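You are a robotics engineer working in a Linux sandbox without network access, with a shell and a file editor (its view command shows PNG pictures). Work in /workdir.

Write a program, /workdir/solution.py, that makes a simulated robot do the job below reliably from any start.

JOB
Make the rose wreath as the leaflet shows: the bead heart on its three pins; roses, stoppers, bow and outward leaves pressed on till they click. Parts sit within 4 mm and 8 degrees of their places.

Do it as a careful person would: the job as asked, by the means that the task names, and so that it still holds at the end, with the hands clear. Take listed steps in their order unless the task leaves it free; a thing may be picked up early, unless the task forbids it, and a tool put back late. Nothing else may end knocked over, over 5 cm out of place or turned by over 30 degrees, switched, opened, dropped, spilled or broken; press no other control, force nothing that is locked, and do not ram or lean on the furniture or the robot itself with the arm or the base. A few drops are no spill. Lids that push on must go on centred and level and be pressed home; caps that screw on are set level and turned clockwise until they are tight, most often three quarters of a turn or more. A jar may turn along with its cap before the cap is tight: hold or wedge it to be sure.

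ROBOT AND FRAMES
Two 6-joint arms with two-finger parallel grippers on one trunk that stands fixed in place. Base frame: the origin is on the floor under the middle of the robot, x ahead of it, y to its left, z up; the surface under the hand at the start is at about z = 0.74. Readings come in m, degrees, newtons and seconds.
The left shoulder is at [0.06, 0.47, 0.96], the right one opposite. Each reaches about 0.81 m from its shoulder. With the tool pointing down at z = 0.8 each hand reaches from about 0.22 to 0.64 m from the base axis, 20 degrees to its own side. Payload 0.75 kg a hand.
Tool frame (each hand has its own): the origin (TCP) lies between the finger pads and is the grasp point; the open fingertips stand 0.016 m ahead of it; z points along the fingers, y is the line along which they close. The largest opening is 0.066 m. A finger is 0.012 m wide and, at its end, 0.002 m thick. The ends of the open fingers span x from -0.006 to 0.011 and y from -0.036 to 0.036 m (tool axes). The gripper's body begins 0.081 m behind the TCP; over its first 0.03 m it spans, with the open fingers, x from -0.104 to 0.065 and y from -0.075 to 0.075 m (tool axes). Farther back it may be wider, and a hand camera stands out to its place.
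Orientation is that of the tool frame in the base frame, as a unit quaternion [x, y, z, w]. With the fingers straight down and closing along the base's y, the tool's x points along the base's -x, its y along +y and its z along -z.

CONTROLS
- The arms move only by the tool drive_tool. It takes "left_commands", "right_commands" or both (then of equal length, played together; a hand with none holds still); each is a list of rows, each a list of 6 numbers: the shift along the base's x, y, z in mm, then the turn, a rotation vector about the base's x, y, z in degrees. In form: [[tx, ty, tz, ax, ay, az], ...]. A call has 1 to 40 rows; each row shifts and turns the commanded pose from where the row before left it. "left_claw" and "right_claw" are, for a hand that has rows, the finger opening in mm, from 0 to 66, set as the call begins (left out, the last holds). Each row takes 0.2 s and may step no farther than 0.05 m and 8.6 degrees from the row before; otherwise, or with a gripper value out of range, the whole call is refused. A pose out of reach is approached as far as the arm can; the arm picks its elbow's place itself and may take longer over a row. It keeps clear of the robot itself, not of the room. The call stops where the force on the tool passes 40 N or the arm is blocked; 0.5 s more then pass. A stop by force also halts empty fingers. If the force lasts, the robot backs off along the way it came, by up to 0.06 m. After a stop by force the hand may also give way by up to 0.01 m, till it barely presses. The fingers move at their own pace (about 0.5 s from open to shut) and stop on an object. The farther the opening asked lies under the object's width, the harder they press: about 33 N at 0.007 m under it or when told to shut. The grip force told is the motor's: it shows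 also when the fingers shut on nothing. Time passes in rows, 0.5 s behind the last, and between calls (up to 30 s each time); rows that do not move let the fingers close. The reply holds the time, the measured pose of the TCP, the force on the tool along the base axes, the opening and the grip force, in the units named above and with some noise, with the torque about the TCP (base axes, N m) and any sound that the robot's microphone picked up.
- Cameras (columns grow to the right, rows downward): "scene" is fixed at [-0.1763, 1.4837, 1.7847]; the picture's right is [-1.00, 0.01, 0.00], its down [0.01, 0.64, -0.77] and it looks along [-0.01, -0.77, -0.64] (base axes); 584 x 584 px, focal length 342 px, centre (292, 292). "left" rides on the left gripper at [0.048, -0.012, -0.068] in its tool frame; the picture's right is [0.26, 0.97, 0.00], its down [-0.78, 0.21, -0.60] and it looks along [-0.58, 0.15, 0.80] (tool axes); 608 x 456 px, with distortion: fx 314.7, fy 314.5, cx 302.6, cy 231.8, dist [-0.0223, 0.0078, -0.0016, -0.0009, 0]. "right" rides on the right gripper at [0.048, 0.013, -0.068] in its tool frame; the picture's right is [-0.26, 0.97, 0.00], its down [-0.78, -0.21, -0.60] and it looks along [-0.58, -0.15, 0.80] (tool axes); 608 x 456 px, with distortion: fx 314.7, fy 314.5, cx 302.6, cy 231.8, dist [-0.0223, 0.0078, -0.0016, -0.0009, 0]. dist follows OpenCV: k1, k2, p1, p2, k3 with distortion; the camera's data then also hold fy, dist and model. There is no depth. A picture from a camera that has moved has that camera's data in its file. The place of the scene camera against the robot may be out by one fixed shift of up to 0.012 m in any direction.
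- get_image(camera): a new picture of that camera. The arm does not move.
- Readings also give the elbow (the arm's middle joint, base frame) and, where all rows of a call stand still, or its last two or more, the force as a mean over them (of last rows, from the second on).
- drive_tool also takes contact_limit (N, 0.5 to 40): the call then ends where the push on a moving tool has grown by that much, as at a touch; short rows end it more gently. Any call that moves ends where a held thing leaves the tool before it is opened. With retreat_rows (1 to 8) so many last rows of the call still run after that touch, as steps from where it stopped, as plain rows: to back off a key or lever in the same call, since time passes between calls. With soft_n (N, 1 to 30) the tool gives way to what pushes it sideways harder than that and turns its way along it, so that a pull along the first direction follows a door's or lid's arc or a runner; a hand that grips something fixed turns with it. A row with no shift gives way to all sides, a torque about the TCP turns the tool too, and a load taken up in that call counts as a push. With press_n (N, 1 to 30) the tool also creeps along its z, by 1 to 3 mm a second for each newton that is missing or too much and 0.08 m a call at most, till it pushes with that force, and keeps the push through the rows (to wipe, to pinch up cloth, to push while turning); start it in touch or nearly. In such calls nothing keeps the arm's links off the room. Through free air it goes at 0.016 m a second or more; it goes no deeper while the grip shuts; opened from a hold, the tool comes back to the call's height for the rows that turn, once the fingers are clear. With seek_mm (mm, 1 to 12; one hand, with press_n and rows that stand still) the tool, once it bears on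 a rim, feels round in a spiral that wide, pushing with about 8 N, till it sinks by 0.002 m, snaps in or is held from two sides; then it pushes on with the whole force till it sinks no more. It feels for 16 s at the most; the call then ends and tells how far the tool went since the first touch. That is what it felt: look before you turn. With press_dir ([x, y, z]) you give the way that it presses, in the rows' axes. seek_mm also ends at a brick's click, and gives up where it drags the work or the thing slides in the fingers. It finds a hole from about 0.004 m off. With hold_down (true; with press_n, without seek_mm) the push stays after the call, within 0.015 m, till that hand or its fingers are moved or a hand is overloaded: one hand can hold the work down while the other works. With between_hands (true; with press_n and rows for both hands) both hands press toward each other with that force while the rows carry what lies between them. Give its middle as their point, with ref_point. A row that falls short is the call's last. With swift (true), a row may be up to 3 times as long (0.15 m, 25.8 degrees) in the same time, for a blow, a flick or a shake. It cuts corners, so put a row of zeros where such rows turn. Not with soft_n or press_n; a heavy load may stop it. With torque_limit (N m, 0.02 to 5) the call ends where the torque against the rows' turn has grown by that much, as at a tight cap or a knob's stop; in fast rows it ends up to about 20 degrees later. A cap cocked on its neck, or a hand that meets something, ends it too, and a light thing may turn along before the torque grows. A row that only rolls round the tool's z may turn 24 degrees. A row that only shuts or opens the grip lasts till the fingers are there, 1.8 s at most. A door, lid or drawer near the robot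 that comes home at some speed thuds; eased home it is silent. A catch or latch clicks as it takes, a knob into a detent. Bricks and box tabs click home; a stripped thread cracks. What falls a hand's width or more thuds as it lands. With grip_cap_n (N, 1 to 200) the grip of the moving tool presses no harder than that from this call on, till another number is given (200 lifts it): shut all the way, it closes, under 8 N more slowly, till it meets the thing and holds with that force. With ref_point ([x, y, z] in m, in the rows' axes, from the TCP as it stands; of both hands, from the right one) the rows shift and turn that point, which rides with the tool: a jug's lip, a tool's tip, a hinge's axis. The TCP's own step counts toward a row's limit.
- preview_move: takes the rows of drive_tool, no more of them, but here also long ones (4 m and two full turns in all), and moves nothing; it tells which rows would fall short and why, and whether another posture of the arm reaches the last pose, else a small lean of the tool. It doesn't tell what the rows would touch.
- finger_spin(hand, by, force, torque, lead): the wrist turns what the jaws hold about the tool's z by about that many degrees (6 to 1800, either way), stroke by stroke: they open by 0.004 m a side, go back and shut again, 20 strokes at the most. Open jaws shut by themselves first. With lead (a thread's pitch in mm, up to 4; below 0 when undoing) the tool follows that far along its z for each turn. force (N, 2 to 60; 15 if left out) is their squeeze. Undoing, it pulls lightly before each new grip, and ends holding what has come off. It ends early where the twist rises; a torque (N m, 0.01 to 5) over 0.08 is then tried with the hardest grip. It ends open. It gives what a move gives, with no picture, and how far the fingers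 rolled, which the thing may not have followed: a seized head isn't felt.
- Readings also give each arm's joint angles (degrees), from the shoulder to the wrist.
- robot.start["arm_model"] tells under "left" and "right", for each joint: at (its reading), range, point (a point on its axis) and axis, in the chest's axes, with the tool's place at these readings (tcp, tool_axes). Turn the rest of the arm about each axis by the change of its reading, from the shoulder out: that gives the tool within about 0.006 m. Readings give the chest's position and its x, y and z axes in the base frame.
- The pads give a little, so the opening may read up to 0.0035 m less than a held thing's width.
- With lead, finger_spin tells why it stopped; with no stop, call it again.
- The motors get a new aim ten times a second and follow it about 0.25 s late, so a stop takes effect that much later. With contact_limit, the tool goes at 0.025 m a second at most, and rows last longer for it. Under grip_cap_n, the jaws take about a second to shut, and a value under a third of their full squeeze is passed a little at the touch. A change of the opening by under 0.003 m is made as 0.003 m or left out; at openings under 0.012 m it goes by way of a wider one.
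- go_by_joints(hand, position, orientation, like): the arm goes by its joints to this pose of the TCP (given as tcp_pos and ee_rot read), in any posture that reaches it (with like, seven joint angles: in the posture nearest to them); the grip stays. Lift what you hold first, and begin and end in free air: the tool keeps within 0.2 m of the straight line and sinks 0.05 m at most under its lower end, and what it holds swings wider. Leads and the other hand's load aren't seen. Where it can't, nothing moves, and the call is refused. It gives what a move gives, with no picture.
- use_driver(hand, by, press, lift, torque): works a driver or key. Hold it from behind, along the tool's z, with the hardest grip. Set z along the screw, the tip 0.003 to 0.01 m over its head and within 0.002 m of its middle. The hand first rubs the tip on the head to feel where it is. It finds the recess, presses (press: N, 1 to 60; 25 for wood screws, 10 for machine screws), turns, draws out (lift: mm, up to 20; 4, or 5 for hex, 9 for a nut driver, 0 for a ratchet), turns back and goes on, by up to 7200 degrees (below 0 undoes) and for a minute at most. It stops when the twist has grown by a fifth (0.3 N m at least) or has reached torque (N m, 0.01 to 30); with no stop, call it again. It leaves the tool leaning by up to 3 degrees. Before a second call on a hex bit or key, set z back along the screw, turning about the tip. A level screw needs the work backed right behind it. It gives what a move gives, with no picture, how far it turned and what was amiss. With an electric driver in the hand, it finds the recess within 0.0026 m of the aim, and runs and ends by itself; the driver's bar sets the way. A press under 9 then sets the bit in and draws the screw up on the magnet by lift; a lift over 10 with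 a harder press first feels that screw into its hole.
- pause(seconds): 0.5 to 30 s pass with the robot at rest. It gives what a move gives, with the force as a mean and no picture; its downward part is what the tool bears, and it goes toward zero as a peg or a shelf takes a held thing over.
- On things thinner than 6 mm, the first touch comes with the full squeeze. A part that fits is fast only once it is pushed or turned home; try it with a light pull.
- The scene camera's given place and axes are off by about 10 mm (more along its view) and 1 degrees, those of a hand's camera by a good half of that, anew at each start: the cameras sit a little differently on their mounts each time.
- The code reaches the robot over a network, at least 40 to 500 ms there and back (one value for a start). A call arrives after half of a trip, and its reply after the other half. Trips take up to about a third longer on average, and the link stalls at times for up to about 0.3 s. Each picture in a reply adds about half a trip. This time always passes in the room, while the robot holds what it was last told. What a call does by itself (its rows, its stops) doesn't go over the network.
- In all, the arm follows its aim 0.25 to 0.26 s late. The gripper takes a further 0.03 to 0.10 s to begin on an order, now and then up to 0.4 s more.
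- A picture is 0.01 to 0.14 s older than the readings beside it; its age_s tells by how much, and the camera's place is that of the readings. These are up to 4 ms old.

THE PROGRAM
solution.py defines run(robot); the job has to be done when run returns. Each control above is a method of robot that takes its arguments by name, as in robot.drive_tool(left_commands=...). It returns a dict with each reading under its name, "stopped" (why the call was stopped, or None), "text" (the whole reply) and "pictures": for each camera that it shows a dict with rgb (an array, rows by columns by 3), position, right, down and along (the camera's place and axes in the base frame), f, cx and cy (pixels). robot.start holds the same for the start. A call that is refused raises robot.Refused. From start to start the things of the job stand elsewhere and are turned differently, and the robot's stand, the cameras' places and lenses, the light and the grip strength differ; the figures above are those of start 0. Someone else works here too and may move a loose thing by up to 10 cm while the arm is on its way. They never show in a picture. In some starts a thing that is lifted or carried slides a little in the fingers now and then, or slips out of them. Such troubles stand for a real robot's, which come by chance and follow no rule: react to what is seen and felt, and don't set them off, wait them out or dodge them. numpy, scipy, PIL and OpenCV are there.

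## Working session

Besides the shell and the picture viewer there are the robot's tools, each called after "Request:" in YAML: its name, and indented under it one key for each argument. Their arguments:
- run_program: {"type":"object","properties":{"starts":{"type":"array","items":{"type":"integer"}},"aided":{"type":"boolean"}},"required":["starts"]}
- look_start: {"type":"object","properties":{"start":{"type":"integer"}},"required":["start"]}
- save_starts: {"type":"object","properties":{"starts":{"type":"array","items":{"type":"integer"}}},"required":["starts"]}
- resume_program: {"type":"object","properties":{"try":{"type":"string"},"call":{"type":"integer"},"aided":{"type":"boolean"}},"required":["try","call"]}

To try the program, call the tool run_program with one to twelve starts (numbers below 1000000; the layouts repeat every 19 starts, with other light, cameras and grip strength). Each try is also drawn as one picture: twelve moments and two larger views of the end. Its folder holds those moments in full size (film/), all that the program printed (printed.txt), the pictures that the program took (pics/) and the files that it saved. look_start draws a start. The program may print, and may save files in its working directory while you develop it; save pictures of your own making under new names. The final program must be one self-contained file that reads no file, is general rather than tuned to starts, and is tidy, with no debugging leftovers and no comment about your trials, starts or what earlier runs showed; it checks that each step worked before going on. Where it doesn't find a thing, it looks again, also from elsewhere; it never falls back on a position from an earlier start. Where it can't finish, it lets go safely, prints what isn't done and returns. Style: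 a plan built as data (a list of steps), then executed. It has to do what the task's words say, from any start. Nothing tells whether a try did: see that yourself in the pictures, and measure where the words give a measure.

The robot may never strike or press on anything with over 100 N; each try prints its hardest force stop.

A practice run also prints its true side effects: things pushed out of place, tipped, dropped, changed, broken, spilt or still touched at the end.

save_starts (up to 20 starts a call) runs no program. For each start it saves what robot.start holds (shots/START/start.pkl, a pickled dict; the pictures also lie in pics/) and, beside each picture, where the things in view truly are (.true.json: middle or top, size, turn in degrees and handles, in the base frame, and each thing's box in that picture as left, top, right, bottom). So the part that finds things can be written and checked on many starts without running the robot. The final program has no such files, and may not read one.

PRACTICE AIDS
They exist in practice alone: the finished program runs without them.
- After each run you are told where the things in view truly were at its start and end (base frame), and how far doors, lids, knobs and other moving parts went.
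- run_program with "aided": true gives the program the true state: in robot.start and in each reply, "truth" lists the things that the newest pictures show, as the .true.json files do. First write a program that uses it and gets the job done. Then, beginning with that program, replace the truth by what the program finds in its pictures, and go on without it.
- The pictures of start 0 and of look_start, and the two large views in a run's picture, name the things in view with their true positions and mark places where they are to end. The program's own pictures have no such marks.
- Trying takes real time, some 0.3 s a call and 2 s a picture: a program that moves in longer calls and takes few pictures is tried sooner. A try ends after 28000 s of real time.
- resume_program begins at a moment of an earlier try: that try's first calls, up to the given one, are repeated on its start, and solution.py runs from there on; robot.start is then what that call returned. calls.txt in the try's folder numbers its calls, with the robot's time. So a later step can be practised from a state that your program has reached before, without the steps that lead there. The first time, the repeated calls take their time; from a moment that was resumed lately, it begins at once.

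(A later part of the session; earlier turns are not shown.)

```bash
cd /workdir; sed -n 1,330p src/j_job.py
```

```text
# ---------------------------------------------------------------- handling the parts

Step = namedtuple("Step", "kind slot peg")
Move = namedtuple("Move", "cost arm part tool spot")
RELAY_COST = 5.0
SPARE_OPENING = 0.006
ROLLS = rad(np.linspace(-13.5, 13.5, 19))
EYELETS = np.array([(x, y, 0) for x, y in PINS])

# How far a part is likely to be off, along and about three axes, after each of these things.
SHUTTING = np.array([0.002, 0.002, 0.0003, 0.005, 0.005, 0.06])
SLIDING = np.array([0.0002, 0.0002, 0.002, 0.001, 0.001, 0.001])
TIPPING = np.array([0.0005, 0.0002, 0.002, 0.005, 0.1, 0.03])
ROLLING = np.array([0.002, 0.0004, 0.0015, 0.001, 0.001, 0.0001])
CARRYING = np.array([0.003, 0.003, 0.003, 0.04, 0.04, 0.03])
PRESSING = np.array([0.001, 0.001, 0.0005, 0.005, 0.005, 0.2])


class Held:
    """A part in a hand. Grip is the part's pose in the tool's frame."""

    def __init__(self, arm, part, view):
        self.arm, self.part, self.first_view = arm, part, view
        self.grip = self.first_grip = inv(view.tool) @ part.pose
        self.roll_scores = []

    @property
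    def pose(self):
        return self.arm.pose @ self.grip

    @property
    def pieces(self):
        return self.flattened(self.grip)

    @property
    def hang(self):
        """How far the part reaches below the tool."""
        return self.arm.pose[2, 3] - apply(self.pose, np.vstack(self.pieces + MOUTH))[:, 2].min()

    @property
    def tilt(self):
        """How far the part has turned in the fingers since they shut."""
        return norm(turn_between(self.first_grip, self.grip))

    @property
    def there(self):
        return self.arm.read("grip_width") > 0.35 * self.part.grasp.width

    def flattened(self, grip):
        """The part's shape under the squeeze of the fingers, if it lies so in them."""
        pieces, ratio = self.part.look.pieces, (self.arm.read("grip_width") + 0.0009) / self.part.grasp.width
        return pieces if pieces is BEADS else squashed(pieces, grip[1, :3], min(ratio, 1))

    def feel(self):
        if not self.there:
            raise Trouble(f"the {self.part.kind} slipped out of the fingers")

    def measure(self):
        """Find the part's exact place in the fingers as they have just shut on it."""
        view, rose = self.first_view, self.part.look.pieces is ROSE
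        sights = [Sight(view, self.pieces, self.part.look.mix)]
        result = fit(sights, self.pose, SHUTTING)
        if rose and result.quality < 0.72:
            result = best_fit([result, fit_turned(sights, self.pose, SHUTTING)])
        say("   shut", (result.pose - self.pose)[:3, 3] * 1e3, np.degrees(turn_between(self.pose, result.pose)), result.quality, "w", self.arm.read("grip_width") * 1e3, "g", self.arm.read("grasp_force"), "grip", (inv(view.tool) @ result.pose)[:3, 3] * 1e3)  #dbg
        if result.quality > 0.4:
            self.grip = self.first_grip = inv(view.tool) @ result.pose

    def check(self, view):
        """Take up from a view how far the part has slid or tipped in the fingers. Returns how well the view agrees."""
        self.feel()
        up = self.first_grip[:3, 2]
        ahead = np.cross((0, 1, 0), up)
        pivot = frame(np.c_[ahead, np.cross(up, ahead), up], apply(self.first_grip, (0, 0, self.part.grasp.height)))
        start = self.first_grip if self.part.grasp.heading is None else self.rolled(view)
        slid, tipped = (self.refit(view, start, pivot, spread) for spread in (SLIDING, TIPPING))
        result = tipped if tipped.quality > slid.quality + 0.15 else slid
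        say("   held", (inv(pivot) @ result.pose @ inv(self.first_grip) @ pivot)[:3, 3] * 1e3, np.degrees(turn_between(self.first_grip, result.pose)), "q", result.quality, tipped.quality, result.seen, "w", self.arm.read("grip_width") * 1e3)  #dbg
        if result.quality > 0.3:
            self.grip = result.pose
        return result.quality

    def rolled(self, view):
        """The grip with the roll about the socket that suits all views best; each roll is squeezed differently."""
        sight, scores = Sight(view, None, self.part.look.mix), []
        grip = shifted(self.first_grip, (0, -self.first_grip[1, 3], 0))
        pivot = view.tool @ frame(pos=grip[:3, 3])
        for roll in ROLLS:
            start = grip @ level(0, 0, 0, roll)
            sight.pieces = self.flattened(start)
            scores.append(fit([sight], view.tool @ start, ROLLING, (8, 5, 3), pivot).quality)
        self.roll_scores.append(scores)
        weights = np.exp(np.mean(self.roll_scores, 0) / 0.02)
        return grip @ level(0, 0, 0, weights @ ROLLS / weights.sum())

    def refit(self, view, start, pivot, spread):
        if self.part.look.pieces is ROSE:
            return follow_texture(self.first_view, self.pieces, start, view, spread, pivot)
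        sights = [Sight(view, self.flattened(start), self.part.look.mix)]
        tries = {slide: fit(sights, view.tool @ start @ level(0, 0, slide, 0), spread, (8, 5, 3, 3), view.tool @ pivot)
                 for slide in (0, -0.005, 0.005, -0.01)}
        best = tries[max(tries, key=lambda slide: tries[slide].quality - 30 * abs(slide))]
        return best._replace(pose=inv(view.tool) @ best.pose)

    def under_deck(self, pose):
        """How far the part would have to come out from this pose to be clear of the robot's deck."""
        return max(DECK_EDGE + 0.005 - apply(pose, np.vstack(self.pieces))[:, 0].min(), 0)

    def cover(self, view):
        return cv2.dilate(view.cover(self.pieces, self.pose), disc(9))


class Search:
    """The odds of where a peg truly is, against where it was seen."""

    OFFSETS = np.stack(np.meshgrid(*[np.arange(-12, 13) * 0.0005] * 2, [0.0], indexing="ij"), -1)[:, :, 0]

    def __init__(self):
        far = norm(self.OFFSETS, axis=2)
        self.odds = np.exp(-0.5 * (far / 0.001) ** 2) + 0.03 * np.exp(-0.5 * (far / 0.0025) ** 2)

    def aim(self):
        return self.OFFSETS.reshape(-1, 3)[blur(self.odds, 2).argmax()]

    def missed(self, offset):
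        self.odds *= 1 - 0.85 * np.exp(-(norm(self.OFFSETS[..., :2] - offset[:2], axis=2) / 0.0014) ** 4)


class Worker(Bench):
    """Plans and carries out the steps."""

    def __init__(self, robot):
        super().__init__(robot)
        self.part = self.held = self.aim = None
        self.bad_aims, self.flaws, self.stale = [], [], True

    # -- planning

    def effort(self, arm, tools, opening, obstacles):
        """The effort at these tool poses, raised for those that are like one at which this arm has failed."""
        cost = effort(arm, tools, opening, obstacles)
        for bad in [tool for other, tool in self.bad_aims if other is arm]:
            gaps = tools - bad
            cost += 3 * ((norm(gaps[..., :3, 3], axis=-1) < 0.02) & (norm(gaps[..., :3, :3], axis=(-1, -2)) < 0.6))
        return cost

    def efforts(self, arm, kind, poses, opening, obstacles, count):
        """For each pose of a part and each hold: the least effort, and the tool's pose for it."""
        ways, costs = holds(kind)
        tools = np.array(poses)[:, None, None] @ turns(count if is_round(kind) else 1)[:, None] @ ways
        cost = self.effort(arm, tools, opening, obstacles) + costs / 2
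        return cost.min(1), np.take_along_axis(tools, cost.argmin(1)[:, None, :, None, None], 1)[:, 0]

    def choose(self, step, loose):
        """The best next move toward a step: one of these parts straight to its place, or to a spot for a new grasp."""
        kind, grasp = step.kind, GRASPS[step.kind]
        moves, picks, seat = [], {}, self.form @ step.slot
        for part in loose:
            obstacles = self.obstacles(part)
            for arm in self.arms:
                pick, tools = self.efforts(arm, kind, [part.pose], grasp.opening, obstacles, 36)
                place, ends = self.efforts(arm, kind, [seat], grasp.width + SPARE_OPENING, obstacles, 48)
                if kind == "bead heart":  # the far side stays free for the other hand to watch from
                    place[(ends - self.form)[..., 1, 3] * arm.shoulder[1] < 0] = np.inf
                picks[part, arm] = pick[0], tools[0], place[0]
                best = (pick + place).argmin()
                moves.append(Move((pick + place).min(), arm, part, tools[0, best], None))
        if moves and min(move.cost for move in moves) > RELAY_COST + 1 and kind != "bead heart":
            moves += self.relays(kind, picks)
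        move = min(moves, key=lambda move: move.cost, default=None)
        if move is None or not np.isfinite(move.cost):
            self.doubts += loose
            raise Trouble(f"no {kind} is in sight and in reach")
        return move

    def free_spots(self, kind, obstacles, front=DECK_EDGE):
        """Poses on the bare mat, clear of all else, at which a part of this kind may be put down."""
        cells = BENCH.points[::8, ::8][cv2.erode(cv2.dilate(self.bare, disc(41)), disc(77))[::8, ::8] > 0]
        cells = cells[cells[:, 0] > front]
        cells = cells[np.argsort(np.max([norm(cells - arm.shoulder[:2], axis=1) for arm in self.arms], 0))]
        poses = np.array([level(x, y, TABLE, 0) for x, y in cells])[:, None] @ turns(1 if is_round(kind) else 8)
        rims = np.vstack([circle(radius, 0.006, 12) + (x, y, 0) for x, y, radius, _ in GRASPS[kind].posts])
        middles = np.array([(x, y, 0.006) for x, y, _, _ in GRASPS[kind].posts])
        free = obstacles.clearance(poses, np.vstack([rims, middles])) > 0.012
        free &= deck_clearance(poses, rims) > 0.012
        return poses[free][:100 if is_round(kind) else 240]

    def relays(self, kind, picks):
        grasp, obstacles, moves = GRASPS[kind], self.obstacles(), []
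        spots = self.free_spots(kind, obstacles)
        if not len(spots):
            return moves
        there = {arm: self.efforts(arm, kind, spots, grasp.opening, obstacles, 18)[0] for arm in self.arms}
        onward = np.min([(there[arm] + place).min(1) for (_, arm), (_, _, place) in picks.items()], 0)
        for (part, arm), (pick, tools, _) in picks.items():
            costs = pick + there[arm] + onward[:, None]
            i, best = np.unravel_index(costs.argmin(), costs.shape)
            moves.append(Move(RELAY_COST + 0.7 * costs[i, best], arm, part, tools[best], spots[i]))
        return moves

    def best_pose(self, held, pose, opening):
        """The pose itself, or for a round part that turn of it which suits the hand best."""
        poses = pose @ turns(72 if is_round(held.part.kind) else 1)
        costs = self.effort(held.arm, poses @ inv(held.grip), opening, self.obstacles(held.part))
        if not np.isfinite(costs.min()):
            raise Trouble(f"the {held.part.kind} can't be put there as it is held")
        return poses[costs.argmin()]

    # -- picking up and putting down

    def inspect(self, view, part):
        """Measure a loose part's pose from a near view; it may have been moved a little."""
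        view.hide(self.cover(view, self.placed))
        look = part.look
        sights = [Sight(view, look.pieces, look.mix)]
        area = Area.around(part.pose[:3, 3], 0.06)
        near = [] if look.pieces is BEADS else self.candidates([view], part.kind, area, 0.45)
        for pose in [other.pose for other in near if self.is_new(other, part)][:2] + [part.pose]:
            result = fit_turned(sights, pose) if look.pieces is ROSE else fit(sights, pose)
            say("   inspect", (result.pose - part.pose)[:2, 3] * 1e3, result.quality, result.seen)  #dbg
            if result.quality > 0.6 and result.seen > 15:
                part.pose = result.pose if look.pieces is not STOPPER else frame(pos=result.pose[:3, 3])
                return
        raise Trouble(f"the {part.kind} is no longer where it was")

    def reach_down(self, arm, tool, claw=None):
        """Bring the open fingers exactly to a pose just below them. Returns whether they got there."""
        for trust in (1, 0.6, 0.6, 0.6):
            touched = arm.nudge(tool, PINCH, trust=trust, claw=claw) or arm.read("ft_force")[2] > 15
            miss = apply(arm.pose, PINCH) - apply(tool, PINCH)
            if touched:
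                arm.relax()
            if touched or norm(miss) < 0.0018:
                break
        say("   at", miss * 1e3, trust, "TOUCHED" * bool(touched))  #dbg
        return norm(miss) < 0.0045 and miss[2] < 0.0028

    def take(self, arm, part, tool):
        """Bring the open fingers down to this pose and shut them on a part."""
        self.aim, claw = (arm, tool), None
        stopped = arm.glide(raised(tool, 0.016), 0.012)
        if part.kind == "bead heart" and not stopped:  # only half shut do the fingers get down past the eyelets
            self.reach_down(arm, raised(tool, 0.004))
            claw = part.grasp.width + SPARE_OPENING
        if stopped or not self.reach_down(arm, tool, claw):
            raise Trouble(f"the fingers did not get down to the {part.kind}")
        arm.send([], rest=4, claw=0)
        note("shut", kind=part.kind, pose=part.pose)  #dbg
        view = arm.look()
        if not 0.5 * part.grasp.width < arm.read("grip_width") < part.grasp.width + 0.003:
            raise Trouble(f"the fingers did not close on the {part.kind}")
        across = view.tool[:3, 1] * (1, 1, 0)
        part.pose = shifted(part.pose, across * (across @ (apply(view.tool, PINCH) - apply(tool, PINCH))))
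        self.held = Held(arm, part, view)
        return self.held

    def pick(self, arm, part, tool):
        """Take an upright part. Returns None if it stands so far from where it was that a new plan is needed."""
        planned = part.pose
        self.travel(arm, hover(tool), claw=part.grasp.opening)
        note("hover", kind=part.kind, pose=part.pose)  #dbg
        self.inspect(arm.look(), part)
        if norm((part.pose - planned)[:2, 3]) > 0.012:
            return None
        tool = shifted(tool, (part.pose - planned)[:3, 3]) if is_round(part.kind) else part.pose @ inv(planned) @ tool
        held = self.take(arm, part, tool)
        held.measure()
        if held.under_deck(held.pose):
            arm.glide(shifted(arm.pose, (held.under_deck(held.pose) + 0.003, 0, 0.01)), 0.005)
        return held

    def let_go(self, arm, opening):
        arm.relax()
        arm.send([], rest=3, claw=opening)
        self.held = None
        arm.glide(hover(arm.pose), 0.012)

    def carry(self, held, pose):
        self.travel(held.arm, pose @ inv(held.grip), hang=max(held.hang - 0.005, 0.02))
        note("carried", kind=held.part.kind, grip=held.grip)  #dbg
        view = held.arm.look()
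        held.check(view)
        view.hide(held.cover(view))
        return view

    def set_down(self, held, spot):
        arm, part = held.arm, held.part
        spot = self.best_pose(held, spot, part.grasp.opening)
        self.carry(held, raised(spot, 0.03))
        arm.glide(raised(spot, 0.012) @ inv(held.grip), 0.01)
        for trust in (1, 0, 0):
            arm.nudge(raised(spot, -0.002) @ inv(held.grip), held.grip[:3, 3], rest=3, trust=trust)
            if (held.pose - spot)[2, 3] < 0.0015:
                break
        say("   set", (held.pose - spot)[:3, 3] * 1e3)  #dbg
        part.pose = level(*held.pose[:2, 3], TABLE, yaw_of(held.pose))
        self.let_go(arm, part.grasp.opening)

    # -- parts that have tipped over

    def examine(self, part):
        """Look at a doubtful part from three sides, and return the pose in which it rests."""
        point, views = part.middle, []
        arm = min(self.arms, key=lambda arm: norm(point - arm.shoulder))
        for turn, lean in ((0, 0), (70, 20), (-70, 20), (130, 10), (-130, 10)):
            if len(views) < 3 and point[0] - (0.08 + 0.002 * lean) * np.cos(arm.bearing(point) + rad(turn)) > DECK_EDGE:
                note("examine", kind=part.kind, point=point)  #dbg
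                views += filter(None, [self.view_from(arm, point + (0, 0, 0.015), turn, lean, 0.2)])
        for view in views:
            view.hide(self.cover(view, self.others(part)))
        pose, score = lying(views, part.kind, point)
        say("EXAMINE", part.kind, point[:2] * 1e3, len(views), "tilt", np.degrees(np.arccos(pose[2, 2])), "score", score, "call", self.robot.n)  #dbg
        if score < 0.35:
            raise Trouble(f"what was taken for a {part.kind} is none")
        part.pose = level(*apply(pose, (0, 0, 0.8 * part.grasp.height))[:2], TABLE, 0)
        self.clutter = [post for post in self.clutter if norm(part.middle[:2] - post[:2]) > 0.045]
        return pose

    def righting(self, part, pose):
        """The best way to turn a part from this pose toward upright, or else to bring it where that can be done.

        Returns the arm, and its tool's poses for taking the part and for letting it go."""
        tilt, axis = np.arccos(pose[2, 2]), np.arctan2(pose[1, 0], pose[0, 0])
        point = np.maximum(apply(pose, (0, 0, part.grasp.height)), (-np.inf, -np.inf, TABLE + 0.0115))
        ways = inv(pose) @ [pinching(point, axis + rad(side), rad(lean))
                            for side in (90, -90) for lean in range(-54, 55, 6)]
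        takes = pose @ turns(24 if tilt > rad(170) else 1)[:, None] @ ways
        obstacles, options = self.obstacles(part), []
        spots = (self.free_spots(part.kind, obstacles, DECK_EDGE + 0.09)[::3, None] @ turns(12)).reshape(-1, 4, 4)
        if len(spots):
```

```bash
cd /workdir; sed -n 330,600p src/j_job.py; cat src/p_plan.py
```

```text
        if len(spots):
            puts = [spots[:, None] @ resting(part.kind, rot_x(end)) @ ways for end in (max(tilt - rad(100), 0), tilt)]
            efforts = {arm: [self.effort(arm, tools, part.grasp.opening, obstacles) for tools in (takes, *puts)]
                       for arm in self.arms}
            onward = RELAY_COST + np.min([(moved + turned.min(0)).min(1) for _, turned, moved in efforts.values()], 0)
            for arm, (take, turned, moved) in efforts.items():
                for tools, costs in zip(puts, (take.min(0) + turned, take.min(0) + moved + onward[:, None])):
                    i, way = np.unravel_index(costs.argmin(), costs.shape)
                    options.append((costs[i, way], arm, takes[take[:, way].argmin(), way], tools[i, way]))
        cost, *best = min(options, key=lambda option: option[0], default=[np.inf])
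        say("   righting", cost, [np.degrees(np.arccos(-m[2, 2])).round() for m in best[1:]], [(m[:2, 3] * 1e3).round().tolist() for m in best[1:]])  #dbg
        if not np.isfinite(cost):
            raise Trouble(f"the {part.kind} has tipped over where no hand can right it")
        return best

    def stand_up(self, part):
        """Make sure that a part stands upright, or turn it that way. From upside down that takes two turns."""
        pose = self.examine(part)
        part.sure = pose[2, 2] > 0.99
        if not part.sure:
            arm, take, put = self.righting(part, pose)
            self.travel(arm, hover(take), claw=part.grasp.opening)
            self.take(arm, part, take)
            self.travel(arm, raised(put, 0.04), hang=0.05)
            arm.glide(raised(put, 0.012), 0.01)
            arm.glide(raised(put, 0.002), 0.005, rest=3)
            part.pose = level(*apply(arm.pose, PINCH)[:2], TABLE, 0)
            self.let_go(arm, part.grasp.opening)

    # -- pressing on

    def lookout(self, held, seat, height):
        """Where to hold a part above its seat, so that the camera sees the seat past the part and the fingers."""
        arm, view = held.arm, held.first_view
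        covered = view.cover(held.pieces, view.tool @ held.grip) | view.fingers
        room = cv2.distanceTransform(np.pad(1 - covered, 1), cv2.DIST_L2, 3)

        def merit(pose):
            pixel = view.project([raised(seat, 0.01)[:3, 3]], pose @ inv(held.grip) @ arm.mount)
            aside = norm((pose - seat)[:2, 3]) / height
            return min(sample(room, pixel)[0], 50) - 30 * aside - 1e4 * held.under_deck(pose)

        shifts = height * np.array(list(itertools.product(np.linspace(-0.6, 0.6, 9), np.linspace(-0.6, 0.6, 9), [1])))
        return max((arm.eased(shifted(seat, shift) @ inv(held.grip), 26) @ held.grip for shift in shifts), key=merit)

    def press_on(self, held, step):
        arm, part, search = held.arm, held.part, Search()
        opening = part.grasp.width + SPARE_OPENING
        for _ in range(3):
            slot = inv(self.form) @ self.best_pose(held, self.form @ step.slot, opening)
            self.aim = arm, self.form @ slot @ inv(held.grip)
            views = [self.carry(held, self.lookout(held, self.form @ slot, step.peg + gap)) for gap in (0.1, 0.038)]
            if not self.locate_form(views, slot, part):
                raise Trouble("the form is no longer where it was")
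            if self.thread(held, self.form @ slot, step.peg, search):
                self.press(held, self.form @ slot)
            arm.relax()
            if "snap" in arm.sounds:
                part.slot = slot
                if is_round(part.kind):
                    self.draw_home(held)
                self.let_go(arm, opening)
                if not is_round(part.kind):
                    self.check_direction(arm, part)
                return
        raise Trouble(f"the {part.kind} did not go on its peg")

    def draw_home(self, held):
        """Pressing makes the form creep. Draw it toward its home by the part that has just clicked on."""
        arm, start = held.arm, held.pose
        back = (self.form_home @ held.part.slot - start)[:3, 3] * (1, 1, 0)
        if norm(back) > 0.004:
            goal = shifted(arm.pose, back * (min(norm(back), 0.012) + 0.004) / norm(back))
            if arm.margin(goal) > 0.15:
                arm.glide(goal, 0.004, rest=3)
                self.form = shifted(self.form, (held.pose - start)[:3, 3] * (1, 1, 0))
                say("   drawn", back * 1e3, (held.pose - start)[:3, 3] * 1e3)  #dbg

    def check_direction(self, arm, part):
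        """See which way a part points on its peg. Once it has clicked it no longer turns, so a flaw is only noted."""
        arm.send([], claw=0.066)
        note("left", kind=part.kind, slot=part.slot)  #dbg
        view = arm.look()
        self.locate_form([view], part.slot)
        seat = self.place_of(part)
        view.hide(self.cover(view, self.others(part)))
        result = fit([Sight(view, part.look.pieces, part.look.mix)], seat, PRESSING)
        turn = np.degrees(abs(yaw_of(inv(result.pose) @ seat)))
        say("   points", turn, (result.pose - seat)[:3, 3] * 1e3, "q", result.quality, result.seen)  #dbg
        if turn > 8 and result.quality > 0.45:
            self.flaws.append(f"a {part.kind} points {turn:.0f} degrees off")

    def thread(self, held, seat, peg, search):
        """Dab a part on the peg till its socket takes it. Peg is the height of the peg's top over the seat."""
        arm, mouth = held.arm, held.grip[:3, 3]
        tool = seat @ inv(held.grip)
        arm.sounds = ""
        arm.glide(raised(tool, peg + 0.016), 0.008)
        for dab in range(6):
            aim = shifted(tool, search.aim())
            arm.nudge(raised(aim, peg + 0.006), mouth, trust=0 if dab else 1)
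            show("near", held, seat)  #dbg
            if norm((apply(arm.pose, mouth) - apply(aim, mouth))[:2]) > 0.003:
                arm.nudge(raised(aim, peg + 0.005), mouth)
                show("near", held, seat)  #dbg
            arm.nudge(raised(aim, peg - 0.008), mouth, rest=3, trust=0.5)
            show("in", held, seat)  #dbg
            if (held.pose - seat)[2, 3] > peg - 0.005:
                arm.send([arm.sent + arm.load(mouth, 2.5)], rest=3)
                show("more", held, seat)  #dbg
            held.feel()
            miss = (held.pose - seat)[:3, 3]
            if miss[2] < peg - 0.005:
                return True
            search.missed(miss)
        return False

    def press(self, held, seat):
        """Push a threaded part down, harder and harder, till it clicks."""
        arm, mouth = held.arm, held.grip[:3, 3]
        drops = np.linspace(0, (held.pose - seat)[2, 3], 5)[1:]
        arm.follow([arm.steer(raised(arm.pose, -drop), mouth) for drop in drops], trust=0)
        show("down", held, seat)  #dbg
        base = arm.sent
        for force in range(4, 36, 4):
            if "snap" in arm.sounds or arm.send(np.linspace(arm.sent, base + arm.load(mouth, force), 3)[1:], rest=3):
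                break
            show(f"press {force}", held, seat)  #dbg

    # -- the bead heart

    def watch(self, held, helper):
        """Measure both the heart and the form in a picture of the other hand. Returns how far off the eyelets are."""
        held.arm.settle()
        note("watch", grip=held.grip, tool=held.arm.pose, form=self.form)  #dbg
        view = helper.look()
        hand = hand_shape(held.arm.side, held.arm.read("grip_width"))
        view.hide(cv2.dilate(view.cover(hand, held.arm.pose), disc(9)))
        sights, pivot = [Sight(view, BEADS, (0, 0.5, 0.5))], held.pose @ inv(held.first_grip) @ frame(pos=PINCH)
        result = fit(sights, held.pose, CARRYING, pivot=pivot)
        if result.quality < 0.5:
            starts = [pivot @ twist((0, 0, 0, *rad(turn))) @ inv(pivot) @ held.pose
                      for turn in itertools.product((0, 8, -8), (0, 10, -10), (0, 4, -4))]
            result = best_fit(fit(sights, start, CARRYING, pivot=pivot) for start in starts)
        grip = inv(held.arm.pose) @ result.pose
        say("   watch", (grip - held.first_grip)[:3, 3] * 1e3, np.degrees(turn_between(held.first_grip, grip)), "q", result.quality, result.seen)  #dbg
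        if result.quality < 0.35:
            raise Trouble("the bead heart is not where the hand should hold it")
        held.grip = grip
        if held.tilt > rad(7):
            raise Trouble("the bead heart tips in the fingers")
        view.hide(held.cover(view))
        if not self.locate_form([view], np.eye(4), held.part):
            raise Trouble("the form is no longer where it was")
        say("     seen", self.eyelet_misses(held) * 1e3)  #dbg
        return self.eyelet_misses(held)

    def eyelet_misses(self, held):
        return apply(held.pose, EYELETS) - apply(raised(self.form, RIM), EYELETS)

    def lay_heart(self, held, step):
        arm, part = held.arm, held.part
        helper, = set(self.arms) - {arm}

        def lower(height, trust):
            goal = raised(self.form @ step.slot, height) @ inv(held.grip)
            arm.nudge(goal, apply(held.grip, EYELETS.mean(0)), rest=3, trust=trust)
            say("     lower", height * 1e3, self.eyelet_misses(held) * 1e3, arm.reply.get(arm.side + "_mean force"))  #dbg
            held.feel()

        arm.glide(raised(arm.pose, 0.06), 0.012, rest=3)
        note("lifted", grip=held.grip)  #dbg
        if held.check(arm.look()) < 0.45 or held.tilt > rad(4):
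            raise Trouble("the bead heart tips in the fingers")
        self.travel(arm, raised(self.form @ step.slot, 0.07) @ inv(held.grip), hang=held.hang + 0.03, rest=3)
        held.feel()
        self.aim, self.busy = (arm, self.form @ step.slot @ inv(held.grip)), set()
        watched = apply(self.form, (0.01, 0.03 * np.sign(arm.shoulder[1]), 0.03))
        self.view_from(helper, watched, lean=8, far=0.29, shoot=False)
        self.busy.add(arm)
        self.watch(held, helper)
        for _ in range(8):
            arm.glide(raised(self.form @ step.slot, 0.045) @ inv(held.grip), 0.008)
            lower(step.peg + 0.012, 1)
            self.watch(held, helper)
            for _ in range(4):
                lower(step.peg + 0.006, 0.6)
                if norm(self.eyelet_misses(held)[:, :2], axis=1).max() < 0.002:
                    break
            lower(step.peg - 0.009, 0.5)
            misses = self.watch(held, helper)
            if norm(misses[:, :2], axis=1).max() < 0.004 and misses[:, 2].max() < step.peg - 0.003:
                lower(0.002, 0)
                part.pose, part.slot = held.pose, step.slot
                self.let_go(arm, part.grasp.width + SPARE_OPENING)
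                held.grip = inv(arm.pose) @ part.pose
                misses = self.watch(held, helper)
                if norm(misses[:, :2], axis=1).max() > 0.004 or misses[:, 2].max() > 0.006:
                    part.pose, part.slot = held.pose, None
                return
            arm.relax()
        raise Trouble("the bead heart did not go on its pins")

    # -- a whole step

    def attempt(self, step):
        """Make one move toward a step."""
        loose = [part for part in self.parts if part.kind == step.kind and part.slot is None]
        if loose and not any(part.sure for part in loose):
            self.part = loose[0]
            self.stand_up(self.part)
            return
        move = self.choose(step, [part for part in loose if part.sure])
        say(step.kind, step.slot[:2, 3] * 1e3, move.arm.side, "from", move.part.pose[:2, 3] * 1e3, "cost", move.cost, "lean", np.degrees(np.arccos(-move.tool[2, 2])), "via", None if move.spot is None else move.spot[:2, 3] * 1e3, "call", self.robot.n)  #dbg
        self.part = move.part
        held = self.pick(move.arm, move.part, move.tool)
        if held is None:
            return
        if move.spot is not None:
            self.set_down(held, move.spot)
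        elif step.kind == "bead heart":
            self.lay_heart(held, step)
        else:
            self.press_on(held, step)

    def free_hands(self):
        """Put back what is held, open the fingers and lift them."""
        held = self.held
        if held and held.there:
            arm, tool = held.arm, held.first_view.tool
            with contextlib.suppress(Trouble):
                self.travel(arm, raised(tool, 0.03), hang=held.hang + 0.03)
                arm.glide(raised(tool, 0.002), 0.008, rest=3)
        for arm in self.busy | ({held.arm} if held else set()):
            self.let_go(arm, arm.read("grip_width") + 0.008)

    def do(self, step):
        """Bring one part to its place, whatever goes wrong on the way. Returns whether that worked."""
        for _ in range(14):
            self.part = self.aim = None
            try:
                if self.stale:
                    self.survey()
                    self.stale = False
                self.attempt(step)
            except FAULTS as trouble:
                print(f"{step.kind}: {trouble}")
                if not isinstance(trouble, Trouble): import traceback; say(traceback.format_exc())  #dbg
                say("TROUBLE", str(trouble), "call", self.robot.n, [(a.reply["stopped"], a.sounds, a.read("grip_width"), a.pose[:3, 3].round(3).tolist()) for a in self.busy])  #dbg
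                if self.aim and (not self.held or self.held.there):
                    self.bad_aims.append(self.aim)
                self.doubts += filter(None, [self.part])
                self.free_hands()
                self.stale = True
            if any(distance(part.slot, step.slot) < 0.001 for part in self.placed):
                return True
        return False


def show(tag, held, seat):  #dbg
    arm = held.arm; say("    ", tag, (held.pose - seat)[:3, 3] * 1e3, "rot", np.degrees(turn_between(seat, held.pose)).round(1), "F", np.round(arm.reply.get(arm.side + "_mean force") or 0, 1), arm.sounds)  #dbg
# ---------------------------------------------------------------- the plan

def steps(kind, places, seat, top, yaws=itertools.repeat(0)):
    """The steps for parts of a kind: where on the form they go, at what height, and on pegs that end at what height."""
    return [Step(kind, level(x, y, seat, rad(yaw)), top - seat) for (x, y), yaw in zip(places, yaws)]


PLAN = (steps("red rose", RED_PEGS, PAD, ROSE_PEG_TOP)
        + steps("cream rose", CREAM_PEGS, PAD, ROSE_PEG_TOP)
        + steps("pink rose", PINK_PEGS[::-1], PAD, ROSE_PEG_TOP)
        + steps("bead heart", [(0, 0)], RIM, PIN_TOP)
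        + steps("stopper", PINS, RIM + 0.0035, PIN_TOP)
        + steps("leaf sprig", LEAF_PEGS, RIM, RIM_PEG_TOP, [23, -23, 101.6, -101.6])
        + steps("bow", [BOW_PEG], RIM, RIM_PEG_TOP))


def run(robot):
    worker, left = Worker(robot), list(PLAN)
    WORKERS.append(worker)  #dbg
    try:
        worker.calibrate()
        while left and worker.do(left[0]):
            left.pop(0)
    except FAULTS as trouble:
        print(trouble)
    for arm in list(worker.busy):
        with contextlib.suppress(Trouble):
            worker.park(arm)
    undone = [f"{count} x {kind}" for kind, count in Counter(step.kind for step in left).items()] + worker.flaws
    print("Not done: " + ", ".join(undone) if undone else "The wreath is finished.")
WORKERS = []  #dbg
```

```bash
cd /workdir; cat src/f_find.py src/e_shapes.py
```

```text
# ---------------------------------------------------------------- finding things

CELL = 0.002
Fit = namedtuple("Fit", "pose quality seen")
ON_BENCH = np.array([0.01, 0.01, 1e-5, 1e-4, 1e-4, 0.3])


class Area:
    """A rectangle of the bench, as a grid of cells: rows along x, columns along y."""

    def __init__(self, low, high):
        self.low = np.array(low[:2], float)
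        self.points = np.stack(np.meshgrid(*[np.arange(a, b, CELL) for a, b in zip(self.low, high)], indexing="ij"), -1)

    @classmethod
    def around(cls, pos, reach):
        return cls(pos[:2] - reach, pos[:2] + reach)

    def plan(self, views, images, height):
        """The images of the views laid on a level plane: their sum, and how many show each cell."""
        total, count = np.zeros((2, *self.points.shape[:2]), np.float32)
        for view, image in zip(views, images):
            eye = view.camera[:3, 3]
            reach = 1.6 * (eye[2] - TABLE - height)
            (i, k), (j, m) = self.cells([eye - reach, eye + reach])
            if i < k and j < m:
                points = self.points[i:k + 1, j:m + 1]
                pixels = view.project(np.dstack([points, np.full(points.shape[:2], TABLE + height)]))
                near = norm(points - eye[:2], axis=2) < reach
                seen = near & view.inside(pixels) & (sample(view.hidden, pixels) == 0)
                total[i:k + 1, j:m + 1] += sample(image, pixels) * seen
                count[i:k + 1, j:m + 1] += seen
        return total, count

    def cells(self, points):
        index = np.round((np.asarray(points)[..., :2] - self.low) / CELL).astype(int)
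        return tuple(np.moveaxis(np.clip(index, 0, np.array(self.points.shape[:2]) - 1), -1, 0))


def footprint(pieces, yaw):
    half = int(max(norm(piece[:, :2], axis=1).max() for piece in pieces) / CELL) + 8
    mask = np.zeros((2 * half + 1,) * 2, np.uint8)
    for piece in pieces:
        cells = hull((piece @ rot_z(yaw).T)[:, 1::-1] / CELL + half)
        cv2.fillConvexPoly(mask, np.round(cells * 16).astype(np.int32), 1, shift=4)
    return mask


@functools.cache
def stencils(kind):
    """For each turn of a thing, weights that add up its footprint and take off a band around it."""
    look, result = LOOKS[kind], []
    for yaw in np.arange(look.turns) * 2 * np.pi / look.turns:
        inner = footprint(look.pieces, yaw)
        band = cv2.dilate(inner, disc(13)) - cv2.dilate(inner, disc(3))
        result.append((yaw, (inner / inner.sum() - band / band.sum()).astype(np.float32)))
    return result


def best_matches(area, evidence, patterns, least):
    """Poses at which one of the patterns matches the evidence best, with their scores, the best first."""
    if evidence.max() <= 0:
        return []
    score, yaws = np.full(evidence.shape, -1.0, np.float32), np.zeros(evidence.shape)
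    for yaw, pattern in patterns:
        match = cv2.filter2D(evidence.astype(np.float32), -1, pattern, borderType=cv2.BORDER_CONSTANT)
        yaws[match > score] = yaw
        score = np.maximum(score, match)
    peaks = np.argwhere((score > least) & (score == cv2.dilate(score, disc(15))))
    found = [(score[i, j], level(*area.points[i, j], TABLE, yaws[i, j])) for i, j in peaks]
    return sorted(found, key=lambda match: -match[0])


def spot(views, kind, area, least):
    """Rough poses of upright things of this kind, by colour and footprint."""
    look = LOOKS[kind]
    total, count = area.plan(views, [view.tinted(look.warm, look.green) - 0.5 for view in views], look.plane)
    return best_matches(area, total / np.maximum(count, 1), stencils(kind), least)


def resting(kind, rot):
    """The pose in which a part with this turn touches the plane z = 0, with its middle over the origin."""
    pieces = LOOKS[kind].pieces
    points = np.vstack(CALYX + BLOOM if pieces is ROSE else pieces) @ rot.T
    return frame(rot, -np.r_[points.mean(0)[:2], points[:, 2].min()])


def socket_marks(view, kind):
    """The shape by which a part's socket end is told, and for each pixel of a view how much it looks like that."""
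    if LOOKS[kind].pieces is ROSE:
        return CALYX, 4 * view.tinted((0.1, 9), (0.19, 9)) - 2
    bright = blur(view.rgb, 0.7).max(2)
    dark = np.float32(bright < 0.6 * cv2.morphologyEx(bright, cv2.MORPH_CLOSE, disc(15)))
    return MOUTH, 40 * cv2.dilate(dark, disc(5)) - 20


def lying(views, kind, point):
    """How a round part rests near a point of the bench, upright or not, and how well its colours bear that out."""
    look, results = LOOKS[kind], []
    middle, shifts = point + (0, 0, look.plane), Area.around(np.zeros(2), 0.044).points @ np.eye(2, 3)
    layers = [(view, view.project(middle + shifts) - view.project(middle), 2 * view.tinted(look.warm, look.green) - 1,
               *socket_marks(view, kind)) for view in views]
    for tilt in look.tilts:
        for yaw in rad(np.arange(0, 360, 8 if tilt % 180 else 360)):
            pose = level(*point, yaw) @ resting(kind, rot_x(rad(tilt)))
            score, area = np.zeros(shifts.shape[:2]), 1e-9
            for view, moves, coloured, socket, marked in layers:
                body, end = view.cover(look.pieces, pose), view.cover(socket, pose)
                if apply(inv(pose), view.camera[:3, 3])[2] > 0:
                    end &= 1 - body
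                scale = norm(view.camera[:3, 3] - middle) ** 2
                area += (body & (1 - view.hidden)).sum() * scale
                for mask, evidence in ((body & (1 - end), coloured), (end, marked)):
                    x, y, w, h = cv2.boundingRect(mask)
                    if w:
                        stamp = np.float32(mask[y:y + h, x:x + w])
                        sums = cv2.filter2D(evidence * (1 - view.hidden), -1, stamp, anchor=(0, 0))
                        score += sample(sums, moves + (x, y)) * scale
            results.append((score.max(), area, shifted(pose, shifts.reshape(-1, 3)[score.argmax()])))
    score, area, pose = max(results, key=lambda result: result[0])
    return pose, score / area


class Sight:
    """A shape as one view shows it. It finds the edges of the picture next to the shape's outline."""

    def __init__(self, view, pieces, mix, hidden=0, weight=1.0):
        self.view, self.pieces, self.weight = view, pieces, weight
        self.image = blur(view.rgb @ np.float32(mix), 0.7)
        self.hidden = view.hidden | hidden

    def outline(self, pose):
        """Points of the outline that are in sight, with their pixels and normals."""
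        view, points, normals = self.view, [], []
        mask = np.zeros(self.image.shape, np.uint8)
        for piece in self.pieces:
            pixels = view.project(apply(pose, piece))
            a = cv2.convexHull(pixels.astype(np.float32), returnPoints=False)[:, 0]
            b = np.roll(a, -1)
            cv2.fillConvexPoly(mask, np.round(pixels[a] * 16).astype(np.int32), 1, shift=4)
            edges = pixels[b] - pixels[a]
            lengths = norm(edges, axis=1)
            ends = np.cumsum(lengths)
            along = np.arange(1.5, ends[-1], max(3, ends[-1] / 400))
            i = np.searchsorted(ends, along)
            share = ((ends[i] - along) / lengths[i])[:, None]
            points.append(piece[a[i]] * share + piece[b[i]] * (1 - share))
            normals.append(edges[i, ::-1] * (1, -1) / lengths[i, None])
        points, normals = apply(pose, np.vstack(points)), np.vstack(normals)
        pixels = view.project(points)
        seen = view.inside(pixels, 6) & (sample(mask, pixels + 2.2 * normals) == 0)
        seen &= sample(self.hidden, pixels + 3 * normals) + sample(self.hidden, pixels - 3 * normals) == 0
        return points[seen], pixels[seen], normals[seen]

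    def gaps(self, pixels, normals, reach):
        """How far outward the picture's edge lies from each pixel, and whether there is one within reach."""
        steps = np.arange(-reach - 2, reach + 2.1, 0.5)
        profile = sample(self.image, pixels[:, None] + steps[:, None] * normals[:, None])
        fall, steps = profile[:, :-4] - profile[:, 4:], steps[2:-2]
        best = (fall * np.exp(-0.5 * (steps / reach) ** 2)).argmax(1)
        top = fall[np.arange(len(fall)), best]
        weights = np.clip(fall - 0.5 * top[:, None], 0, None) * (abs(steps - steps[best, None]) <= 2.5)
        return weights @ steps / (weights.sum(1) + 1e-9), (top > 3.5) & (abs(steps[best]) < reach)


def fit(sights, pose, spread=ON_BENCH, reaches=(12, 8, 5, 3, 3), pivot=None):
    """Move a pose till the outlines lie on the pictures' edges.

    Spread tells how far it is likely to be off along and about the axes of the pivot (its own frame if none)."""
    pivot = pose if pivot is None else pivot
    rest, x = inv(pivot) @ pose, np.zeros(6)
    for reach in reaches:
        rows, misses, hits = [np.eye(6)], [-x], []
        for sight in sights:
            points, pixels, normals = sight.outline(pose)
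            gaps, found = sight.gaps(pixels, normals, reach)
            slopes = np.stack([((sight.view.project(points + d * 1e-5) - pixels) * normals).sum(1) * 1e5
                               for d in pivot[:3, :3].T], 1)
            levers = (points - pivot[:3, 3]) @ pivot[:3, :3] - x[:3] * spread[:3]
            weights = found * sight.weight / 2 / np.hypot(1, gaps / (0.25 * reach + 0.3))
            rows.append(np.c_[slopes, np.cross(levers, slopes)] * spread * weights[:, None])
            misses.append(gaps * weights)
            hits.append(found * np.exp(-0.5 * (gaps / 1.6) ** 2))
        x = x + np.linalg.lstsq(np.vstack(rows), np.concatenate(misses), rcond=None)[0]
        pose = pivot @ twist(x * spread) @ rest
    hits = np.concatenate(hits)
    return Fit(pose, hits.sum() / (len(hits) + 2), len(hits))


def best_fit(results):
    return max(results, key=lambda result: result.quality)


def fit_turned(sights, pose, spread=ON_BENCH):
    """Like fit, for a shape whose turn about its axis is unknown."""
    pose = fit(sights, pose, spread * (1, 1, 1, 1, 1, 1e-3), (16, 12, 12)).pose
    tries = [fit(sights, pose @ level(0, 0, 0, yaw), spread, (8, 4)) for yaw in rad(np.arange(0, 360, 10))]
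    tries.sort(key=lambda result: -result.quality)
    return best_fit(fit(sights, result.pose, spread, (6, 4, 3)) for result in tries[:4])


def texture(view):
    grey = np.log(blur(view.rgb.sum(2), 1.0) + 20)
    detail = grey - blur(grey, 5)
    return np.clip(128 + 50 * detail / np.sqrt(blur(detail ** 2, 7) + 0.02 ** 2), 0, 255).astype(np.uint8)


def follow_texture(before, pieces, grip, now, spread, pivot):
    """Where a held part is in the tool's frame now, by how its markings have moved since the view before."""
    mask = cv2.erode(before.cover(pieces, before.tool @ grip) & (1 - before.fingers), disc(15))
    images = texture(before), texture(now)
    old = cv2.goodFeaturesToTrack(images[0], 90, 0.02, 7, mask=mask, blockSize=7)
    if old is None or len(old) < 12:
        return Fit(grip, 0.0, 0)
    new, found, _ = cv2.calcOpticalFlowPyrLK(*images, old, None, winSize=(19, 19), maxLevel=2)
    to_part = inv(before.tool @ grip)
    eye, rays = apply(to_part, before.camera[:3, 3]), before.rays(old[:, 0]) @ to_part[:3, :3].T
    faces = ConvexHull(np.vstack(pieces)).equations
    slopes = rays @ faces[:, :3].T
    depths = np.where(slopes < 0, -(faces[:, :3] @ eye + faces[:, 3]) / np.minimum(slopes, -1e-9), 0).max(1) + 0.002
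    points = apply(inv(pivot) @ grip, eye + rays * depths[:, None])

    def misses(x):
        return (now.project(apply(now.tool @ pivot @ twist(x * spread), points)) - new[:, 0]) * found

    x = np.zeros(6)
    for scale in (6.0, 1.0):
        x = least_squares(lambda x: np.r_[misses(x).ravel() / 1.5, x], x, loss="cauchy", f_scale=scale).x
    agreeing = (norm(misses(x), axis=1) < 1.5) & (found[:, 0] > 0)
    return Fit(pivot @ twist(x * spread) @ inv(pivot) @ grip, agreeing.mean(), len(old))


# ---------------------------------------------------------------- shapes
# A shape is a list of convex pieces, each given by its corners. A part's frame lies at the mouth of its socket.

def corners(text):
    """Lists of points from millimetres: points are parted by commas, lists by semicolons."""
    return [np.array([point.split() for point in piece.split(",")], float) / 1000 for piece in text.split(";")]


def lathe(*rings):
    return np.vstack([circle(radius / 1000, z / 1000, 16) for radius, z in rings])


def both_sides(*pieces):
    return [piece * (1, side, 1) for piece in pieces for side in (1, -1)]


def squashed(pieces, across, ratio):
    """The shape as the fingers flatten it along a direction."""
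    return [piece + np.outer(piece @ across, across) * (ratio - 1) for piece in pieces]


PETALS = corners("""
    19.3 18.7 22.1, 12 24.1 22.7, 6.6 28.8 21.9, 2.9 29.7 22.9, -1.4 28.1 25.2, -6.6 22.6 26.3;
    17 -20.1 26.6, 23.1 -16.2 23.7, 25.7 -14 24.2, 27.6 -11.3 26.2, 27.8 -7.2 27.3, 25 -1.4 26.9;
    -2.7 -20.8 29, 5.1 -20.8 35.2, 10.1 -23.7 28, 14 -23 28, 19.2 -18.6 25.9, 18.9 -14 27.7;
    -23.1 -1.3 27, -21.4 -7.5 29.4, -19.2 -12.2 29.3, -21.3 -15.4 20.6, -18.9 -18.5 22.2, -11.8 -20.5 22.4;
    -6.2 24.7 29.9, -12.1 25.7 26.3, -16.5 23.9 24.9, -16.8 16.5 32.4, -20.9 13.5 26.9, -24.2 7.1 28.6;
    -20.1 14.9 27.1, -23.2 9.9 27.5, -24.6 5.2 30.6, -24.6 0.3 22.5, -22.3 -5.6 27.1, -20.9 -11.6 27.1;
    21.3 -10.4 33, 22.1 -9.3 33.1, 26.8 -0.8 29.7, 27.1 2.4 28.9, 25.5 5.2 29.3, 21.7 10.7 27.5;
    20.2 6 29.6, 22.1 9.6 27.8, 18.3 20.2 22.2, 17.2 17.9 27.4, 10.1 20.1 33.9, 6.6 21.7 30.6;
    -18.9 -14.8 27, -14.8 -21.5 29.7, -12.4 -23.5 31.3, -8.6 -24 32.1, -3.4 -22.7 33, 2 -20.3 32.7;
    -11.4 17.6 35.9, -17.1 18.8 30.2, -23.2 10.1 26.9, -25 3.2 30.6, -19 -1.1 33.4, -17.1 -7.1 31.6;
    -1.6 -17.7 35.8, 3.9 -22.3 31.6, 10.9 -22.9 31, 15.3 -16.8 35.9, 17.9 -12.2 35.6, 16.8 -5.9 36.2;
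    12 17.6 37.3, 6.6 20.4 32.6, -0.6 21.6 32.7, -9.6 25.5 28.4, -12.5 19.9 32.6, -12.4 13.1 34.8""")
BLOOM = [lathe((16.2, 11.8), (21, 22)), lathe((10, 30), (15.6, 38), (8.3, 41))]
ROSE = [np.vstack([petal, petal.mean(0) * (0.3, 0.3, 0) + (0, 0, 0.014)]) for petal in PETALS] + BLOOM
CALYX, MOUTH = [lathe((10.5, 0), (14.5, 9))], [lathe((2, 0), (2, 0.5))]
STOPPER = [lathe((6.6, 0), (9, 4), (9, 16), (6.6, 20))]
SPRIG = [lathe((8, 0), (8, 16.4), (5.1, 19))] + corners("""
    4.8 2.6 4.5, 8.3 13.6 6.4, 13.7 20.8 9.5, 22.1 25 8, 31 25.3 6, 41.6 22.8 5.6, 47.6 19.2 3, 45.1 13.6 5.6,
    37.9 6.2 8.9, 29.6 1.1 11.5, 21.5 -2.5 6.3, 13.3 -2.8 6;
    4.4 -2.8 4.4, 13.4 3.1 5.9, 21.7 3.9 6, 32.4 3.9 9, 40.2 -3.1 5.8, 45.8 -12.1 5.3, 47.6 -19.3 2.9, 41.3 -21.7 5.8,
    29.3 -21.4 9.5, 21.2 -19.4 8.1, 14.5 -16.1 6.6, 9 -11.1 4.2""")
BOW = [lathe((8.8, 0), (8.8, 17.9), (5.9, 20.7))] + both_sides(*corners("""
    3.6 6 9.9, -3.5 5.8 7.9, 8.1 41.9 10.6, -12.3 40.7 5.3, 10.9 40.1 15.5, -15.8 41.3 14.2, 7.2 22.6 13.3,
    -9.5 24.2 15.4;
    -5 1 4, -3.1 5.7 3.7, -39.9 30.2 3.5, -35.3 18.8 5.8;
    -5.1 -1.4 5.3, -3 4 4, -36.8 19.4 4.7, -46.3 11.1 2.5"""))
BEAD_LINE, = corners("""
    -103.6 0, -94.9 11.7, -84 22.2, -73.2 32.6, -62.4 42.9, -51.5 53.4, -40.6 63.8, -29.7 74.2, -18.8 84.7, -8 95,
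    2.9 105.5, 14.2 115.5, 26.8 123.5, 40.9 128.5, 55.6 130.7, 70.6 129.6, 84.9 125.2, 98.1 118.1, 109.4 108.1,
    118.4 96.2, 124.8 82.7, 127.9 68, 127.9 53.1, 125 38.2, 118.7 24.5, 109.8 12.5, 102.4 0""")
BEAD_MIDDLES = np.array([(x, y, 0.009) for x, y in np.vstack([BEAD_LINE, BEAD_LINE[-2:0:-1] * (1, -1)])])
BEAD = lathe(*[(7.2 * np.cos(a), 7.2 * np.sin(a)) for a in rad([-72, -36, 0, 36, 72])])
BEADS = [BEAD + middle for middle in BEAD_MIDDLES]
FORM_LINE, = corners("""
    -141 0, -136.1 7.2, -88.9 51.9, -43.5 96, 5.5 142.9, 15 151.4, 34.1 162.2, 59.8 168.4, 89.7 166.1, 117.9 154,
    138.9 134.8, 152.1 112.9, 159.1 85.8, 157.3 56.8, 150.4 40.1, 138.3 11, 133.7 0""")
FORM = both_sides(np.array([(x, y, z) for z in (0.0062, 0.0206) for x, y in FORM_LINE]))

# How a thing looks: its shape, the ranges of its tints, the mix of red, green and blue in which it stands out,
# the height of its widest level, in how many turns it is looked for, and the tilts at which it can come to rest.
Look = namedtuple("Look", "pieces warm green mix plane turns tilts", defaults=[(0,)])
LOOKS = {
    "red rose": Look(ROSE, (1.0, 9), (-9, -0.55), (1, -1, 0), 0.028, 1, (0, 62, 180)),
    "cream rose": Look(ROSE, (0.3, 0.95), (-0.03, 0.19), (1, 0, -1), 0.028, 1, (0, 62, 180)),
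    "pink rose": Look(ROSE, (0.26, 1.05), (-0.3, -0.035), (1, -0.3, -0.7), 0.028, 1, (0, 62, 180)),
    "stopper": Look(STOPPER, (0.9, 9), (-9, -0.5), (1, -1, 0), 0.011, 1, (0, 90, 180)),
    "leaf sprig": Look(SPRIG, (0.38, 9), (0.2, 9), (-0.4, 1, -0.6), 0.008, 24),
    "bow": Look(BOW, (0.45, 0.9), (-0.52, -0.27), (1, -1, 0), 0.007, 36),
    "bead heart": Look(BEADS, (0.2, 0.6), (-0.06, 0.09), (1, 0, -0.6), 0.009, 120),
    "form": Look(FORM, (0.28, 9), (-9, 9), (1, 0, -1), 0.018, 72),
}
```

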